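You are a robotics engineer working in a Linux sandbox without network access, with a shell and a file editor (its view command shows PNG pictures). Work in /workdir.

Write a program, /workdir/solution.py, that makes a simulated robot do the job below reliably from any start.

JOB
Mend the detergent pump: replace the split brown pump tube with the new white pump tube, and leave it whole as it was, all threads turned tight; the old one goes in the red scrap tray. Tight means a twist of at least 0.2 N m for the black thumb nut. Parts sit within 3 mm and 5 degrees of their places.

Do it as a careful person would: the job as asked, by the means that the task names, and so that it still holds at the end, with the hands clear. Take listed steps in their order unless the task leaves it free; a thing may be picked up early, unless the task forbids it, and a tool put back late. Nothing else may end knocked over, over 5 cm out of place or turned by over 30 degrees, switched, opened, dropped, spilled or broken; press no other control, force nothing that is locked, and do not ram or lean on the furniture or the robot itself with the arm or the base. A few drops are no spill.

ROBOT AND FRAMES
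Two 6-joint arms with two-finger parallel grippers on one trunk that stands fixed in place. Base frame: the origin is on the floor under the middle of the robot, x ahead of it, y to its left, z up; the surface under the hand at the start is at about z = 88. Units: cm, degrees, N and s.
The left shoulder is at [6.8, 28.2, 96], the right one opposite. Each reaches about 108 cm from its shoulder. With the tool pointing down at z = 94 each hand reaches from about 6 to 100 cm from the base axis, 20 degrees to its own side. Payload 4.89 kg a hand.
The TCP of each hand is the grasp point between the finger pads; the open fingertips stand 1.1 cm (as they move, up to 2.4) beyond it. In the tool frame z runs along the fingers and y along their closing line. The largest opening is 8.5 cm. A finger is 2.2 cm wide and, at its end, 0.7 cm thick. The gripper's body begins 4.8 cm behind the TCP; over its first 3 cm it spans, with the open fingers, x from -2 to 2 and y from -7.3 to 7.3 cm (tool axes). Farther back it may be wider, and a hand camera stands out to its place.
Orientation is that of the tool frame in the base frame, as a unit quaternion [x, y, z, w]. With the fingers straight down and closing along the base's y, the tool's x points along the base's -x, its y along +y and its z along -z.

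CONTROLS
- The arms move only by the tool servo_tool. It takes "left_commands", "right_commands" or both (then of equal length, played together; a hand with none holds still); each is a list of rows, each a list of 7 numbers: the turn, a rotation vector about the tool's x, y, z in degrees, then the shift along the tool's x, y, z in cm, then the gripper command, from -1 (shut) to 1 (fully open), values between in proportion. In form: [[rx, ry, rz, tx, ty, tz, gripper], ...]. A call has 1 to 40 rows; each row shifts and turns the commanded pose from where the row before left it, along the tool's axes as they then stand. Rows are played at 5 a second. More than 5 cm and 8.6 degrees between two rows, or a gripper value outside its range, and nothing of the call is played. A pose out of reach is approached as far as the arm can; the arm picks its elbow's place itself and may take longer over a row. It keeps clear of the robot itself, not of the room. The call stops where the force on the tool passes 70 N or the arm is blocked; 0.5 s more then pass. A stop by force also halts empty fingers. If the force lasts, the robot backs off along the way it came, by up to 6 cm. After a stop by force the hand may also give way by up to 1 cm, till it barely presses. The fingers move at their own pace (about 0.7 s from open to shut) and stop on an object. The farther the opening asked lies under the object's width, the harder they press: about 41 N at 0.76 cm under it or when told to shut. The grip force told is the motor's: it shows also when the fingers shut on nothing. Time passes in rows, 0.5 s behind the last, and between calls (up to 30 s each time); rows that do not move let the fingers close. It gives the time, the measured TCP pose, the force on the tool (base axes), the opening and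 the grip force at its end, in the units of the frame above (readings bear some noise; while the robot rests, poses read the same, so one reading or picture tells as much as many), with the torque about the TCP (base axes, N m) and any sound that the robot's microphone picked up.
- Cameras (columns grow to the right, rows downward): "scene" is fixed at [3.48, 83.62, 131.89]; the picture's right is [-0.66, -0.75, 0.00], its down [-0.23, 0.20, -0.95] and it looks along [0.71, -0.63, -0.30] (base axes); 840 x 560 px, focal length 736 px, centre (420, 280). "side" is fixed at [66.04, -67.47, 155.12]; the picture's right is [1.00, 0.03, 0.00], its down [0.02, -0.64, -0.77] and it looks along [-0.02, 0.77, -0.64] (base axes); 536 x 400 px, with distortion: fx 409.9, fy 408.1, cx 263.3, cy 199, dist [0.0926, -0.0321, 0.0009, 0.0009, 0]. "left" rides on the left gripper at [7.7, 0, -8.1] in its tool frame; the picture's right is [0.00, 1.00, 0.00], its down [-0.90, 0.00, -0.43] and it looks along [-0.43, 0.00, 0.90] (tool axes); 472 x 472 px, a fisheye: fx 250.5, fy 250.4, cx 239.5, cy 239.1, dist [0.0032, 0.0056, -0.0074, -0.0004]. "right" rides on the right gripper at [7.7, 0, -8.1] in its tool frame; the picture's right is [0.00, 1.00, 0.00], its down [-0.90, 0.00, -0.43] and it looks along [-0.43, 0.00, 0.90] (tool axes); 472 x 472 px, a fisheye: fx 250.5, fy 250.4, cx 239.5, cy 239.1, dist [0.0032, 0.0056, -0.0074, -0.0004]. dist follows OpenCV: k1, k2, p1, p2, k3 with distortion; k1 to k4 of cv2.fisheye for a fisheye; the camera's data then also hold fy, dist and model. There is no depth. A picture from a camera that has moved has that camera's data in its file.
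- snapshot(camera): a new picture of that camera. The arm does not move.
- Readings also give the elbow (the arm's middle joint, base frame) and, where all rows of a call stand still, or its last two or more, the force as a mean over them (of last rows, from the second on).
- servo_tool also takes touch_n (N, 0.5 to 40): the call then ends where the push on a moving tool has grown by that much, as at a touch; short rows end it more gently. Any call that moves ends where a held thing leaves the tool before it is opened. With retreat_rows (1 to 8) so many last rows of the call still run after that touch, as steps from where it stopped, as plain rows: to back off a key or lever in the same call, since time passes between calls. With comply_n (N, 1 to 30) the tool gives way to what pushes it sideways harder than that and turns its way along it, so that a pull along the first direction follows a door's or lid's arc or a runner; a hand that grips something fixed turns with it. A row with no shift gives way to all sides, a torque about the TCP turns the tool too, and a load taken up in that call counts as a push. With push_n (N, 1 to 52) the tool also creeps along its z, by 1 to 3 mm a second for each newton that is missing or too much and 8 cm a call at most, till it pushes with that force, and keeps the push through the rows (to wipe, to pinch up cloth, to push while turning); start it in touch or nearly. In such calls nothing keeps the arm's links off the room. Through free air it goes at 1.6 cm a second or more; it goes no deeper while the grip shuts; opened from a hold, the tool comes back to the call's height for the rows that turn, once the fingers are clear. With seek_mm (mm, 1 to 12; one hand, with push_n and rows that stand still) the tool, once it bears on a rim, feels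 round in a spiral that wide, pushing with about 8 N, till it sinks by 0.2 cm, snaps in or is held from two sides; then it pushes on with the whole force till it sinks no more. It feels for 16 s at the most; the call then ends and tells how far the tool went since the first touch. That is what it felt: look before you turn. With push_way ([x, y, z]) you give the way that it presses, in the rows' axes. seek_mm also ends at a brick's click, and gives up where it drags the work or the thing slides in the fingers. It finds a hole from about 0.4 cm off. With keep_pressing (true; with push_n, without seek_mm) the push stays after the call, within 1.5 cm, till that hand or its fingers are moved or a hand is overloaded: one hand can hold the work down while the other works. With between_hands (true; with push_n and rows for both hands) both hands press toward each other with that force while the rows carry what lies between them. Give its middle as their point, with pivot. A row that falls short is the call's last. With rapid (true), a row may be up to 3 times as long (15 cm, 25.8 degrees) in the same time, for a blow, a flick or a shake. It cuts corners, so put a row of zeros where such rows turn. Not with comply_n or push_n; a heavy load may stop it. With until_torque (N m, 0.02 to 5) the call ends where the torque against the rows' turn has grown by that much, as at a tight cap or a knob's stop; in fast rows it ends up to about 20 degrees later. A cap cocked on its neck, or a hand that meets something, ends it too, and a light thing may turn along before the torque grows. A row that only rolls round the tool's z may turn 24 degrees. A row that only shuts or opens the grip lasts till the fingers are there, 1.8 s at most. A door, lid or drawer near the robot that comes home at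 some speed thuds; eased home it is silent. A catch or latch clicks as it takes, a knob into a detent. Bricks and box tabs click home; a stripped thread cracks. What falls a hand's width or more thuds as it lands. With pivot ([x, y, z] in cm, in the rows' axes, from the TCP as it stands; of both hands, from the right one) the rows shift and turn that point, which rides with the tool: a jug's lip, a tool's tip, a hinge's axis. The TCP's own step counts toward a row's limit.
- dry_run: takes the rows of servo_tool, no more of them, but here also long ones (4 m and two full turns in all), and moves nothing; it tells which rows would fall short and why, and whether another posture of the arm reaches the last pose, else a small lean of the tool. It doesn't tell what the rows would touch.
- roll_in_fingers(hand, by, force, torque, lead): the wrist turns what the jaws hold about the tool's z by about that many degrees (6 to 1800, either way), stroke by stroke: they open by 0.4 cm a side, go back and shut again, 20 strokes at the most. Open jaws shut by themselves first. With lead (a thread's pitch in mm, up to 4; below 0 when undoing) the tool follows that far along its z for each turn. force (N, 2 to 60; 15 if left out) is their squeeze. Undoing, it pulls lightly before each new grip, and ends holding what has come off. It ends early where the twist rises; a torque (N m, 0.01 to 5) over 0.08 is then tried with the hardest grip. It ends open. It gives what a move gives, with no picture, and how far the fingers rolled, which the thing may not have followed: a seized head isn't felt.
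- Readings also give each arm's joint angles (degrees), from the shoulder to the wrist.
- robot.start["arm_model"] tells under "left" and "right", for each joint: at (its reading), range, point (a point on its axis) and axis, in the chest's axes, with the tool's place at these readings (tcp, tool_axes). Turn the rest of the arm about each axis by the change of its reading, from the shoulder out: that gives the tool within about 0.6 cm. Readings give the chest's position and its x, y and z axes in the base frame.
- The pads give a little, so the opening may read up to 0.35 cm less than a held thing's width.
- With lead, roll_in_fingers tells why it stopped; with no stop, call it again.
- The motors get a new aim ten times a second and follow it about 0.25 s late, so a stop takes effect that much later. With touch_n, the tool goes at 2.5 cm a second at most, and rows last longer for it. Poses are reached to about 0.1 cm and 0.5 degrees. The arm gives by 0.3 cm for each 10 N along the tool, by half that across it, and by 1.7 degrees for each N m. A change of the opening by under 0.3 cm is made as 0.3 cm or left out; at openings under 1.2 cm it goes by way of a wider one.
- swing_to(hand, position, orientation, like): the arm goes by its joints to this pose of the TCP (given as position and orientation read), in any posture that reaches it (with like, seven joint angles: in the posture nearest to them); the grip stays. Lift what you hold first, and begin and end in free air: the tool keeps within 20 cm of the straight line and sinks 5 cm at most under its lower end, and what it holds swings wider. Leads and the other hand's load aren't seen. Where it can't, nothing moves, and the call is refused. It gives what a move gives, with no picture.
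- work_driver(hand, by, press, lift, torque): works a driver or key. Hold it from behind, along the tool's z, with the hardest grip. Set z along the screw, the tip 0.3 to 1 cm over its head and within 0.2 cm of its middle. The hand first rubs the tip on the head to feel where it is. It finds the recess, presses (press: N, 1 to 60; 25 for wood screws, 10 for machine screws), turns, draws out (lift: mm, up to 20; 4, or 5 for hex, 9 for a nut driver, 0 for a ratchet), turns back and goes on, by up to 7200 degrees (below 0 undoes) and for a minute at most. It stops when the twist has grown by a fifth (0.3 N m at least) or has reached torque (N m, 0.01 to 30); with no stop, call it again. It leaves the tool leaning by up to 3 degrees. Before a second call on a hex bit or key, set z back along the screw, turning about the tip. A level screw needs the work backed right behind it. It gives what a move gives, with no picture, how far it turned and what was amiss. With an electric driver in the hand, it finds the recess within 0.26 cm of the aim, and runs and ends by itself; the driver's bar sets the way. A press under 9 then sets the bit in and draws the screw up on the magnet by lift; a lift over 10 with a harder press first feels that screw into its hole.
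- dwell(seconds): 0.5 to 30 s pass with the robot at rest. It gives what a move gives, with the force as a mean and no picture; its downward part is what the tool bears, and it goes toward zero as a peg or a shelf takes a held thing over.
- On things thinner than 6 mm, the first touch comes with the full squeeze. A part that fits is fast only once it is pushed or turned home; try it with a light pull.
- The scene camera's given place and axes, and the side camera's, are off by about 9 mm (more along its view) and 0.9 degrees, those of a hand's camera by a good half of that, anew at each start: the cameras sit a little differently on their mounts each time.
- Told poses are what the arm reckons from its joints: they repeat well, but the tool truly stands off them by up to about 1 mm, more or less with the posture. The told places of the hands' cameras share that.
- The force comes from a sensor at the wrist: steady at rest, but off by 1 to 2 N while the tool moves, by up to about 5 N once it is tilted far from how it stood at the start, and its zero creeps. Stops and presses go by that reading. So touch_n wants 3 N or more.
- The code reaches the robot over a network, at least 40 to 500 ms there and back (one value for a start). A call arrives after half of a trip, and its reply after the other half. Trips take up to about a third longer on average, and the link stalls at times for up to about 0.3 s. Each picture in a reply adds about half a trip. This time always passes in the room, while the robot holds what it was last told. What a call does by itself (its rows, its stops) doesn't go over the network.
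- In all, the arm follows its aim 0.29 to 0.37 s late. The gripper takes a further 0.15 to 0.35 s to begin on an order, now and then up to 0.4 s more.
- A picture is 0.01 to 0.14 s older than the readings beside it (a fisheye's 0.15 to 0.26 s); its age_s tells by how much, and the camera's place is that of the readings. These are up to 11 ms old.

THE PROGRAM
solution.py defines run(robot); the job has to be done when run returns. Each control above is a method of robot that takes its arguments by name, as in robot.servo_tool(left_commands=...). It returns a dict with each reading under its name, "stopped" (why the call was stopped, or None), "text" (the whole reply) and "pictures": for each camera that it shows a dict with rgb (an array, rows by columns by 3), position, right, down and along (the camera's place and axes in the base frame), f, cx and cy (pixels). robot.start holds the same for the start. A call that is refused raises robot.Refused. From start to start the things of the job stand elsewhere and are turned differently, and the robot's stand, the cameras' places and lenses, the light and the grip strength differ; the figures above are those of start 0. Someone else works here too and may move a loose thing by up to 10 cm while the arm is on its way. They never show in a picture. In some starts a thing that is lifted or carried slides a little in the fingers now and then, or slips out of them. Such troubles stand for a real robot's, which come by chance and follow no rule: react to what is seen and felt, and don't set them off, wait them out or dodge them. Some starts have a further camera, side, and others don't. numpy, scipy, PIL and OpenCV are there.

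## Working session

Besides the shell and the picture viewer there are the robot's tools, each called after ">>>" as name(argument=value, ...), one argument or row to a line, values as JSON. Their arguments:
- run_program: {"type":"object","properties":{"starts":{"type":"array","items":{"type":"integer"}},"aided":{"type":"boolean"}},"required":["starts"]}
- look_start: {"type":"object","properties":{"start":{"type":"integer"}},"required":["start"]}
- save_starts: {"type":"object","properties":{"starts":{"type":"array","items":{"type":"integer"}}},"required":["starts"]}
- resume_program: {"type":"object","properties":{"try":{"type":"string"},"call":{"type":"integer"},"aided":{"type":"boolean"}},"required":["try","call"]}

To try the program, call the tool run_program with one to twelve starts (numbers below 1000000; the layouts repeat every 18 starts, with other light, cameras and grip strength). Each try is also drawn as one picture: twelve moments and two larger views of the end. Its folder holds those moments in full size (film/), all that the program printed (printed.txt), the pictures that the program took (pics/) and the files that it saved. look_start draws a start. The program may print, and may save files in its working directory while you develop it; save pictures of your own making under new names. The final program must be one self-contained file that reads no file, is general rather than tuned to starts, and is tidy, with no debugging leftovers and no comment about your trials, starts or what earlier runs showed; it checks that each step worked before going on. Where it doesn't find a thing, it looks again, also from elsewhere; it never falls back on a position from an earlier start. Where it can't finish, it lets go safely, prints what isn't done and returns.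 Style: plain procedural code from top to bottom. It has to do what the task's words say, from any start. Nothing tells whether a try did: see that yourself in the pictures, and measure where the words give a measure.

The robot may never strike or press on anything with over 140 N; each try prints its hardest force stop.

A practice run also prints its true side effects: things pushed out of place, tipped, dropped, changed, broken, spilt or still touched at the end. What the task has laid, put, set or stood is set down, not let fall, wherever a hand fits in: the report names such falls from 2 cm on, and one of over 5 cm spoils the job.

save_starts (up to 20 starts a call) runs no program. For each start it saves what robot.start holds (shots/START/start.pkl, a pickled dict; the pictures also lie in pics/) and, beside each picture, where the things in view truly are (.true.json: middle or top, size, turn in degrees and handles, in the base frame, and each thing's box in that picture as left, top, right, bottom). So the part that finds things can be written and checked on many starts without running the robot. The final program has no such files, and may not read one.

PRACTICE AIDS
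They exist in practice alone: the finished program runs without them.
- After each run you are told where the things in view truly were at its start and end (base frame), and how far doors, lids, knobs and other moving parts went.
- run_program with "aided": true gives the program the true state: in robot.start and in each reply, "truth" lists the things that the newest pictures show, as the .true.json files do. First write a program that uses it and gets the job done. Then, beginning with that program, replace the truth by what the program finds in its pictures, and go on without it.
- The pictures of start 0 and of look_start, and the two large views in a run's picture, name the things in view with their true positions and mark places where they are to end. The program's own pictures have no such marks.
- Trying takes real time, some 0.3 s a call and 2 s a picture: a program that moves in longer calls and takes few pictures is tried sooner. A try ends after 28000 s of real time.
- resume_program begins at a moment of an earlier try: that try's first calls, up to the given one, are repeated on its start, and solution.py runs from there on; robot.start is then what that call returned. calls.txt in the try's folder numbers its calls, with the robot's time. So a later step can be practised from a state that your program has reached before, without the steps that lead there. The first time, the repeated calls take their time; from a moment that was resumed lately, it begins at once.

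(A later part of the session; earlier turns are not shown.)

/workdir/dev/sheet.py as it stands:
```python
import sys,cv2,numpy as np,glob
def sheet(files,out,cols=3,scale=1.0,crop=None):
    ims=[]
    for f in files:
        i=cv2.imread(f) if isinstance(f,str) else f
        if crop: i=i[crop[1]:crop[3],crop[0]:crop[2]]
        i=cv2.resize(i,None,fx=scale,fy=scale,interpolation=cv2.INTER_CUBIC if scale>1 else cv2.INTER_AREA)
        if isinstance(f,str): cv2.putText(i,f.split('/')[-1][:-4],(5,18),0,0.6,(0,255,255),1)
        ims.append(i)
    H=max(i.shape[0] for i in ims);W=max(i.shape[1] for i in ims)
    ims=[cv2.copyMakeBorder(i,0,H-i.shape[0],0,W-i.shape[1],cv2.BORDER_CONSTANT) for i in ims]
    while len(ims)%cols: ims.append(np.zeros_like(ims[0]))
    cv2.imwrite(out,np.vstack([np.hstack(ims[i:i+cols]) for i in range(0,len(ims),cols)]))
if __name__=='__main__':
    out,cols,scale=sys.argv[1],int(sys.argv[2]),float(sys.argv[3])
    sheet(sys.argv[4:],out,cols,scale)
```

>>> run_program(
  starts=[1,2,3,4,5,6],
  aided=true,
)

```text
start 1: the program ran to its end; ended at 55 s after 40 calls; force stops 0; side effects: none; picture: runs/016_start1/film.png
truly, at the start (base frame, cm): detergent pump middle [80.9, 8.7, 92.5], turned -69.0 degrees; new white pump tube middle [85.7, 32.2, 90.5], turned 101.0 degrees; pump rotor middle [83.0, 9.5, 94.8], turned -69.0 degrees; clear pump cover middle [83.0, 9.5, 96.3], turned -69.0 degrees; black thumb nut middle [81.1, 14.3, 96.3], turned -69.0 degrees; black thumb nut middle [84.8, 4.6, 96.3], turned -69.0 degrees; split brown pump tube middle [81.7, 9.0, 94.9], turned -69.0 degrees; red scrap tray top [75.7, -26.8, 88.4], turned -116.0 degrees; red scrap tray middle [75.7, -26.8, 89.4], turned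 -116.0 degrees; spoon drawer middle [59.6, -10.0, 73.7], slid to 0.0 (shut 0.0, open 36.8)
truly, at the end (base frame, cm): detergent pump middle [80.9, 8.7, 92.5], turned -69.0 degrees; new white pump tube middle [50.0, 25.8, 89.7], turned 180.0 degrees; pump rotor middle [83.0, 9.5, 94.8], turned -69.0 degrees; clear pump cover middle [83.0, 9.5, 96.3], turned -69.0 degrees; black thumb nut middle [81.1, 14.3, 96.3], turned -69.0 degrees; black thumb nut middle [84.8, 4.6, 96.3], turned -69.0 degrees; split brown pump tube middle [81.7, 9.0, 94.9], turned -69.0 degrees; red scrap tray top [75.7, -26.8, 88.4], turned -116.0 degrees; fork drawer middle [59.6, 39.3, 73.7], slid to 0.0 (shut 0.0, open 36.8); spares board middle [80.9, 34.1, 88.4], turned -58.0 degrees
truly, parts that move: spoon drawer slides from 0 (shut) to 368 (open) mm: 0 at the start, 0 to 0 on the way, 0 at the end; fork drawer slides from 0 (shut) to 368 (open) mm: 0 at the start, 0 to 0 on the way, 0 at the end
grip t35 z92.7 [  0.   -4.2   2.2 180.    0.    1.2] [85.7, 32.2, 90.5]  
m3 t41 z96.9 [ 1.0e-01 -4.2e+00  2.2e+00 -1.8e+02  0.0e+00  1.2e+00] [51.9, 30.8, 94.7]  
real 87

start 2: the program ran to its end; ended at 53 s after 40 calls; force stops 0; side effects: none; picture: runs/016_start2/film.png
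truly, at the start (base frame, cm): detergent pump middle [79.6, 23.2, 92.5], turned -132.0 degrees; new white pump tube middle [77.4, 46.1, 90.5], turned -47.0 degrees; pump rotor middle [81.2, 21.7, 94.8], turned -132.0 degrees; clear pump cover middle [81.2, 21.7, 96.3], turned -132.0 degrees; black thumb nut middle [84.7, 25.6, 96.3], turned -132.0 degrees; black thumb nut middle [77.7, 17.8, 96.3], turned -132.0 degrees; split brown pump tube middle [80.2, 22.6, 94.9], turned -132.0 degrees; red scrap tray top [75.6, -13.9, 88.4], turned -106.0 degrees; spares board middle [81.2, 44.2, 88.4], turned -105.0 degrees; fork drawer middle [59.6, 44.3, 73.7], slid to 0.0 (shut 0.0, open 36.8); red scrap tray middle [75.6, -13.9, 89.4], turned -106.0 degrees
truly, at the end (base frame, cm): detergent pump middle [79.6, 23.2, 92.5], turned -132.0 degrees; new white pump tube middle [50.1, 34.1, 89.7], turned 0.0 degrees; pump rotor middle [81.2, 21.7, 94.8], turned -132.0 degrees; clear pump cover middle [81.2, 21.7, 96.3], turned -132.0 degrees; black thumb nut middle [84.7, 25.6, 96.3], turned -132.0 degrees; black thumb nut middle [77.7, 17.8, 96.3], turned -132.0 degrees; split brown pump tube middle [80.2, 22.6, 94.9], turned -132.0 degrees; red scrap tray top [75.6, -13.9, 88.4], turned -106.0 degrees; fork drawer middle [59.6, 44.3, 73.7], slid to 0.0 (shut 0.0, open 36.8); spares board middle [81.2, 44.2, 88.4], turned -105.0 degrees; spoon drawer middle [59.6, -5.0, 73.7], slid to 0.0 (shut 0.0, open 36.8); test kit drawer middle [59.5, -54.2, 73.8], slid to 0.0 (shut 0.0, open 36.8); hardness meter middle [74.7, -47.3, 88.9], turned -93.0 degrees
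truly, parts that move: fork drawer slides from 0 (shut) to 368 (open) mm: 0 at the start, 0 to 0 on the way, 0 at the end; spoon drawer slides from 0 (shut) to 368 (open) mm: 0 at the start, 0 to 0 on the way, 0 at the end; hardness meter power button slides from 0 (shut) to 4 (open) mm: -0 at the start, -0 to -0 on the way, -0 at the end; test kit drawer slides from 0 (shut) to 368 (open) mm: 0 at the start, 0 to 0 on the way, 0 at the end
grip t34 z92.7 [-0.1  4.2  2.2  0.1  0.   1.2] [77.4, 46.0, 90.5]  
real 103

start 3: the program ran to its end; ended at 55 s after 40 calls; force stops 0; side effects: none; picture: runs/016_start3/film.png
truly, at the start (base frame, cm): detergent pump middle [82.0, 6.6, 92.5], turned -126.0 degrees; new white pump tube middle [74.5, 54.6, 90.2], turned -33.0 degrees; pump rotor middle [83.8, 5.3, 94.8], turned -126.0 degrees; clear pump cover middle [83.8, 5.3, 96.3], turned -126.0 degrees; black thumb nut middle [86.8, 9.5, 96.3], turned -126.0 degrees; black thumb nut middle [80.7, 1.1, 96.3], turned -126.0 degrees; split brown pump tube middle [82.7, 6.1, 94.9], turned -126.0 degrees; red scrap tray top [73.9, -18.3, 88.4], turned -82.0 degrees; red scrap tray middle [73.9, -18.3, 89.4], turned -82.0 degrees; spoon drawer middle [59.6, -5.0, 73.7], slid to 0.0 (shut 0.0, open 36.8)
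truly, at the end (base frame, cm): detergent pump middle [82.0, 6.6, 92.5], turned -126.0 degrees; new white pump tube middle [50.0, 34.1, 89.7], turned -1.0 degrees; pump rotor middle [83.8, 5.3, 94.8], turned -126.0 degrees; clear pump cover middle [83.8, 5.3, 96.3], turned -126.0 degrees; black thumb nut middle [86.8, 9.5, 96.3], turned -126.0 degrees; black thumb nut middle [80.7, 1.1, 96.3], turned -126.0 degrees; split brown pump tube middle [82.7, 6.1, 94.9], turned -126.0 degrees; red scrap tray top [73.9, -18.3, 88.4], turned -82.0 degrees; fork drawer middle [59.6, 44.3, 73.7], slid to 0.0 (shut 0.0, open 36.8); spares board middle [80.2, 46.8, 88.4], turned -69.0 degrees; spoon drawer middle [59.6, -5.0, 73.7], slid to 0.0 (shut 0.0, open 36.8); test kit drawer middle [59.5, -54.2, 73.8], slid to 0.0 (shut 0.0, open 36.8); hardness meter middle [74.7, -47.3, 88.9], turned -93.0 degrees; hardness meter power button middle [74.3, -55.4, 90.2], slid to -0.0 (shut 0.0, open 0.4)
truly, parts that move: spoon drawer slides from 0 (shut) to 368 (open) mm: 0 at the start, 0 to 0 on the way, 0 at the end; hardness meter power button slides from 0 (shut) to 4 (open) mm: -0 at the start, -0 to -0 on the way, -0 at the end; test kit drawer slides from 0 (shut) to 368 (open) mm: 0 at the start, 0 to 0 on the way, 0 at the end; fork drawer slides from 0 (shut) to 368 (open) mm: 0 at the start, 0 to 0 on the way, 0 at the end
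grip t36 z92.4 [-0.   4.1  2.2 -0.   7.   1.4] [74.4, 54.5, 90.2]  
down t51 z92.1 [-0.   4.2  2.1  0.2  4.   1.2] [50.0, 34.1, 90.0] stopped in row 12 (left hand): the force on the tool changed by as much as was asked; the commanded pose now lies on the row's line, as far along as the tool got 
real 109

start 4: the program ran to its end; ended at 53 s after 40 calls; force stops 0; side effects: none; picture: runs/016_start4/film.png
truly, at the start (base frame, cm): detergent pump middle [74.3, 26.4, 92.5], turned -102.0 degrees; new white pump tube middle [81.7, 50.0, 90.4], turned 171.0 degrees; pump rotor middle [76.4, 26.0, 94.8], turned -102.0 degrees; clear pump cover middle [76.4, 26.0, 96.3], turned -102.0 degrees; black thumb nut middle [77.5, 31.0, 96.3], turned -102.0 degrees; black thumb nut middle [75.4, 20.9, 96.3], turned -102.0 degrees; split brown pump tube middle [75.1, 26.2, 94.9], turned -102.0 degrees; red scrap tray top [74.4, -7.4, 88.4], turned -66.0 degrees; spares board middle [73.7, 47.9, 88.4], turned -79.0 degrees; red scrap tray middle [74.4, -7.4, 89.4], turned -66.0 degrees
truly, at the end (base frame, cm): detergent pump middle [74.3, 26.4, 92.5], turned -102.0 degrees; new white pump tube middle [50.0, 25.9, 89.7], turned 179.0 degrees; pump rotor middle [76.4, 26.0, 94.8], turned -102.0 degrees; clear pump cover middle [76.4, 26.0, 96.3], turned -102.0 degrees; black thumb nut middle [77.5, 31.0, 96.3], turned -102.0 degrees; black thumb nut middle [75.4, 20.9, 96.3], turned -102.0 degrees; split brown pump tube middle [75.1, 26.2, 94.9], turned -102.0 degrees; red scrap tray top [74.4, -7.4, 88.4], turned -66.0 degrees; spares board middle [73.7, 47.9, 88.4], turned -79.0 degrees; fork drawer middle [54.6, 49.3, 73.7], slid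 to 0.0 (shut 0.0, open 36.8); spoon drawer middle [54.6, 0.0, 73.7], slid to 0.0 (shut 0.0, open 36.8); hardness meter middle [69.7, -42.3, 88.9], turned -93.0 degrees; hardness meter power button middle [69.3, -50.4, 90.2], slid to -0.0 (shut 0.0, open 0.4); test kit drawer middle [54.5, -49.2, 73.8], slid to 0.0 (shut 0.0, open 36.8)
truly, parts that move: hardness meter power button slides from 0 (shut) to 4 (open) mm: -0 at the start, -0 to -0 on the way, -0 at the end; spoon drawer slides from 0 (shut) to 368 (open) mm: 0 at the start, 0 to 0 on the way, 0 at the end; probe thermometer power button slides from 0 (shut) to 4 (open) mm: -0 at the start, -0 to -0 on the way, -0 at the end; test kit drawer slides from 0 (shut) to 368 (open) mm: 0 at the start, 0 to 0 on the way, 0 at the end; fork drawer slides from 0 (shut) to 368 (open) mm: 0 at the start, 0 to 0 on the way, 0 at the end
grip t34 z92.6 [   0.    -4.2    2.2 -179.9    8.     1.3] [81.7, 50.0, 90.4]  
m0 t35 z93.6 [ 1.000e-01 -4.100e+00  2.300e+00  1.799e+02  7.000e+00  1.200e+00] [81.7, 50.1, 91.3]  
m3 t40 z96.9 [   0.    -4.1    2.7 -180.     7.     1.2] [52.0, 30.9, 94.2]  
real 103

start 5: the program ran to its end; ended at 53 s after 40 calls; force stops 0; side effects: none; picture: runs/016_start5/film.png
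truly, at the start (base frame, cm): detergent pump middle [60.2, 10.5, 92.5], turned -70.0 degrees; new white pump tube middle [62.1, 35.6, 90.5], turned 138.0 degrees; pump rotor middle [62.2, 11.2, 94.8], turned -70.0 degrees; clear pump cover middle [62.2, 11.2, 96.3], turned -70.0 degrees; black thumb nut middle [60.4, 16.1, 96.3], turned -70.0 degrees; black thumb nut middle [64.0, 6.4, 96.3], turned -70.0 degrees; split brown pump tube middle [61.0, 10.8, 94.9], turned -70.0 degrees; red scrap tray top [60.0, -22.5, 88.4], turned -112.0 degrees; red scrap tray middle [60.0, -22.5, 89.4], turned -112.0 degrees; spares board middle [64.8, 41.1, 88.4], turned -88.0 degrees
truly, at the end (base frame, cm): detergent pump middle [60.2, 10.4, 92.5], turned -69.0 degrees; new white pump tube middle [49.9, 25.7, 89.7], turned 180.0 degrees; pump rotor middle [62.2, 11.2, 94.8], turned -69.0 degrees; clear pump cover middle [62.2, 11.2, 96.3], turned -69.0 degrees; black thumb nut middle [60.4, 16.1, 96.3], turned -69.0 degrees; black thumb nut middle [64.1, 6.3, 96.3], turned -69.0 degrees; split brown pump tube middle [61.0, 10.8, 94.9], turned -69.0 degrees; red scrap tray top [60.0, -22.5, 88.4], turned -112.0 degrees; spares board middle [64.8, 41.1, 88.4], turned -88.0 degrees; fork drawer middle [44.6, 39.3, 73.7], slid to 0.0 (shut 0.0, open 36.8); hardness meter middle [59.7, -52.3, 88.9], turned -93.0 degrees; red scrap tray middle [60.0, -22.5, 89.4], turned -112.0 degrees; hardness meter power button middle [59.3, -60.4, 90.2], slid to -0.0 (shut 0.0, open 0.4); test kit drawer middle [44.5, -59.2, 73.8], slid to 0.0 (shut 0.0, open 36.8); probe thermometer middle [67.7, -52.3, 88.9], turned -86.0 degrees; probe thermometer power button middle [68.2, -60.4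, 90.2], slid to -0.0 (shut 0.0, open 0.4)
truly, parts that move: spoon drawer slides from 0 (shut) to 368 (open) mm: 0 at the start, 0 to 0 on the way, 0 at the end; hardness meter power button slides from 0 (shut) to 4 (open) mm: -0 at the start, -0 to -0 on the way, -0 at the end; test kit drawer slides from 0 (shut) to 368 (open) mm: 0 at the start, 0 to 0 on the way, 0 at the end; probe thermometer power button slides from 0 (shut) to 4 (open) mm: -0 at the start, -0 to -0 on the way, -0 at the end; fork drawer slides from 0 (shut) to 368 (open) mm: 0 at the start, 0 to 0 on the way, 0 at the end
grip t34 z92.7 [  0.   -4.2   2.2 179.8   0.    1.2] [62.1, 35.6, 90.5]  
m3 t39 z97.0 [   0.    -4.2    2.2 -180.     0.     1.2] [52.0, 30.8, 94.8]  
m4 t41 z97.0 [  0.   -4.2   2.2 179.9   1.    1.2] [49.9, 15.7, 94.9]  
m5 t42 z102.0 [ 1.0e-01 -4.2e+00  2.2e+00 -1.8e+02  1.0e+00  1.2e+00] [49.9, 15.8, 99.8]  
m7 t44 z102.0 [ 1.000e-01 -4.200e+00  2.200e+00  1.799e+02  1.000e+00  1.200e+00] [49.9, 30.8, 99.8]  
m8 t46 z94.0 [ 1.0e-01 -4.2e+00  2.2e+00 -1.8e+02  1.0e+00  1.2e+00] [49.9, 25.7, 91.8]  
real 86

start 6: the program ran to its end; ended at 64 s after 40 calls; force stops 0; side effects: none; picture: runs/016_start6/film.png
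truly, at the start (base frame, cm): detergent pump middle [77.5, 1.3, 92.5], turned -118.0 degrees; new white pump tube middle [74.7, 26.6, 90.5], turned 56.0 degrees; pump rotor middle [79.5, 0.3, 94.8], turned -118.0 degrees; clear pump cover middle [79.5, 0.3, 96.3], turned -118.0 degrees; black thumb nut middle [81.9, 4.9, 96.3], turned -118.0 degrees; black thumb nut middle [77.0, -4.3, 96.3], turned -118.0 degrees; split brown pump tube middle [78.3, 0.9, 94.9], turned -118.0 degrees; red scrap tray top [69.1, -38.3, 88.4], turned -58.0 degrees; spares board middle [68.2, 29.8, 88.4], turned -84.0 degrees; red scrap tray middle [69.1, -38.3, 89.4], turned -58.0 degrees; spoon drawer middle [54.6, -20.0, 73.7], slid to 0.0 (shut 0.0, open 36.8); fork drawer middle [54.6, 29.3, 73.7], slid to 0.0 (shut 0.0, open 36.8)
truly, at the end (base frame, cm): detergent pump middle [77.5, 1.3, 92.5], turned -118.0 degrees; new white pump tube middle [50.0, 34.0, 89.7], turned 1.0 degrees; pump rotor middle [79.5, 0.3, 94.8], turned -118.0 degrees; clear pump cover middle [79.5, 0.3, 96.3], turned -118.0 degrees; black thumb nut middle [81.9, 4.9, 96.3], turned -118.0 degrees; black thumb nut middle [77.0, -4.3, 96.3], turned -118.0 degrees; split brown pump tube middle [78.3, 0.9, 94.9], turned -118.0 degrees; red scrap tray top [69.1, -38.3, 88.4], turned -58.0 degrees; spares board middle [68.2, 29.8, 88.4], turned -84.0 degrees; fork drawer middle [54.6, 29.3, 73.7], slid to 0.0 (shut 0.0, open 36.8); red scrap tray middle [69.1, -38.3, 89.4], turned -58.0 degrees; spoon drawer middle [54.6, -20.0, 73.7], slid to 0.0 (shut 0.0, open 36.8)
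truly, parts that move: spoon drawer slides from 0 (shut) to 368 (open) mm: 0 at the start, 0 to 0 on the way, 0 at the end; fork drawer slides from 0 (shut) to 368 (open) mm: 0 at the start, 0 to 0 on the way, 0 at the end
grip t41 z92.9 [ 0.   4.3  2.5 -0.2  6.   1.3] [74.6, 26.6, 90.5]  
m0 t42 z93.7 [-0.   4.2  2.7 -0.2  3.   1.3] [74.7, 26.6, 91.0]  
real 113
```

```bash
cd /workdir; cat > dev/lg.py <<'EOF'
import sys,pickle,cv2,numpy as np,glob
sys.path.insert(0,'/workdir/dev')
from sheet import sheet
def load(name): return pickle.load(open(f'/workdir/runs/{name}/log.pkl','rb'))
if __name__=='__main__':
    cols,scale=int(sys.argv[1]),float(sys.argv[2]); ims=[]
    for a in sys.argv[3:]:
        name,idx=a.split(':'); L=load(name)
        for i in (range(len(L)) if idx=='all' else [int(v) for v in idx.split(',')]):
            im=cv2.resize(L[i]['pic']['rgb'][:,:,::-1],None,fx=scale,fy=scale,interpolation=cv2.INTER_AREA if scale<1 else cv2.INTER_CUBIC)
            cv2.putText(im,f"{name[9:]}:{i} {L[i]['tag']}",(5,18),0,0.6,(0,0,255),2); ims.append(im)
    sheet(ims,'/workdir/pics/a.png',cols,1.0)
EOF
python dev/lg.py 4 0.85 016_start4:all
```

```text
(no output)
```

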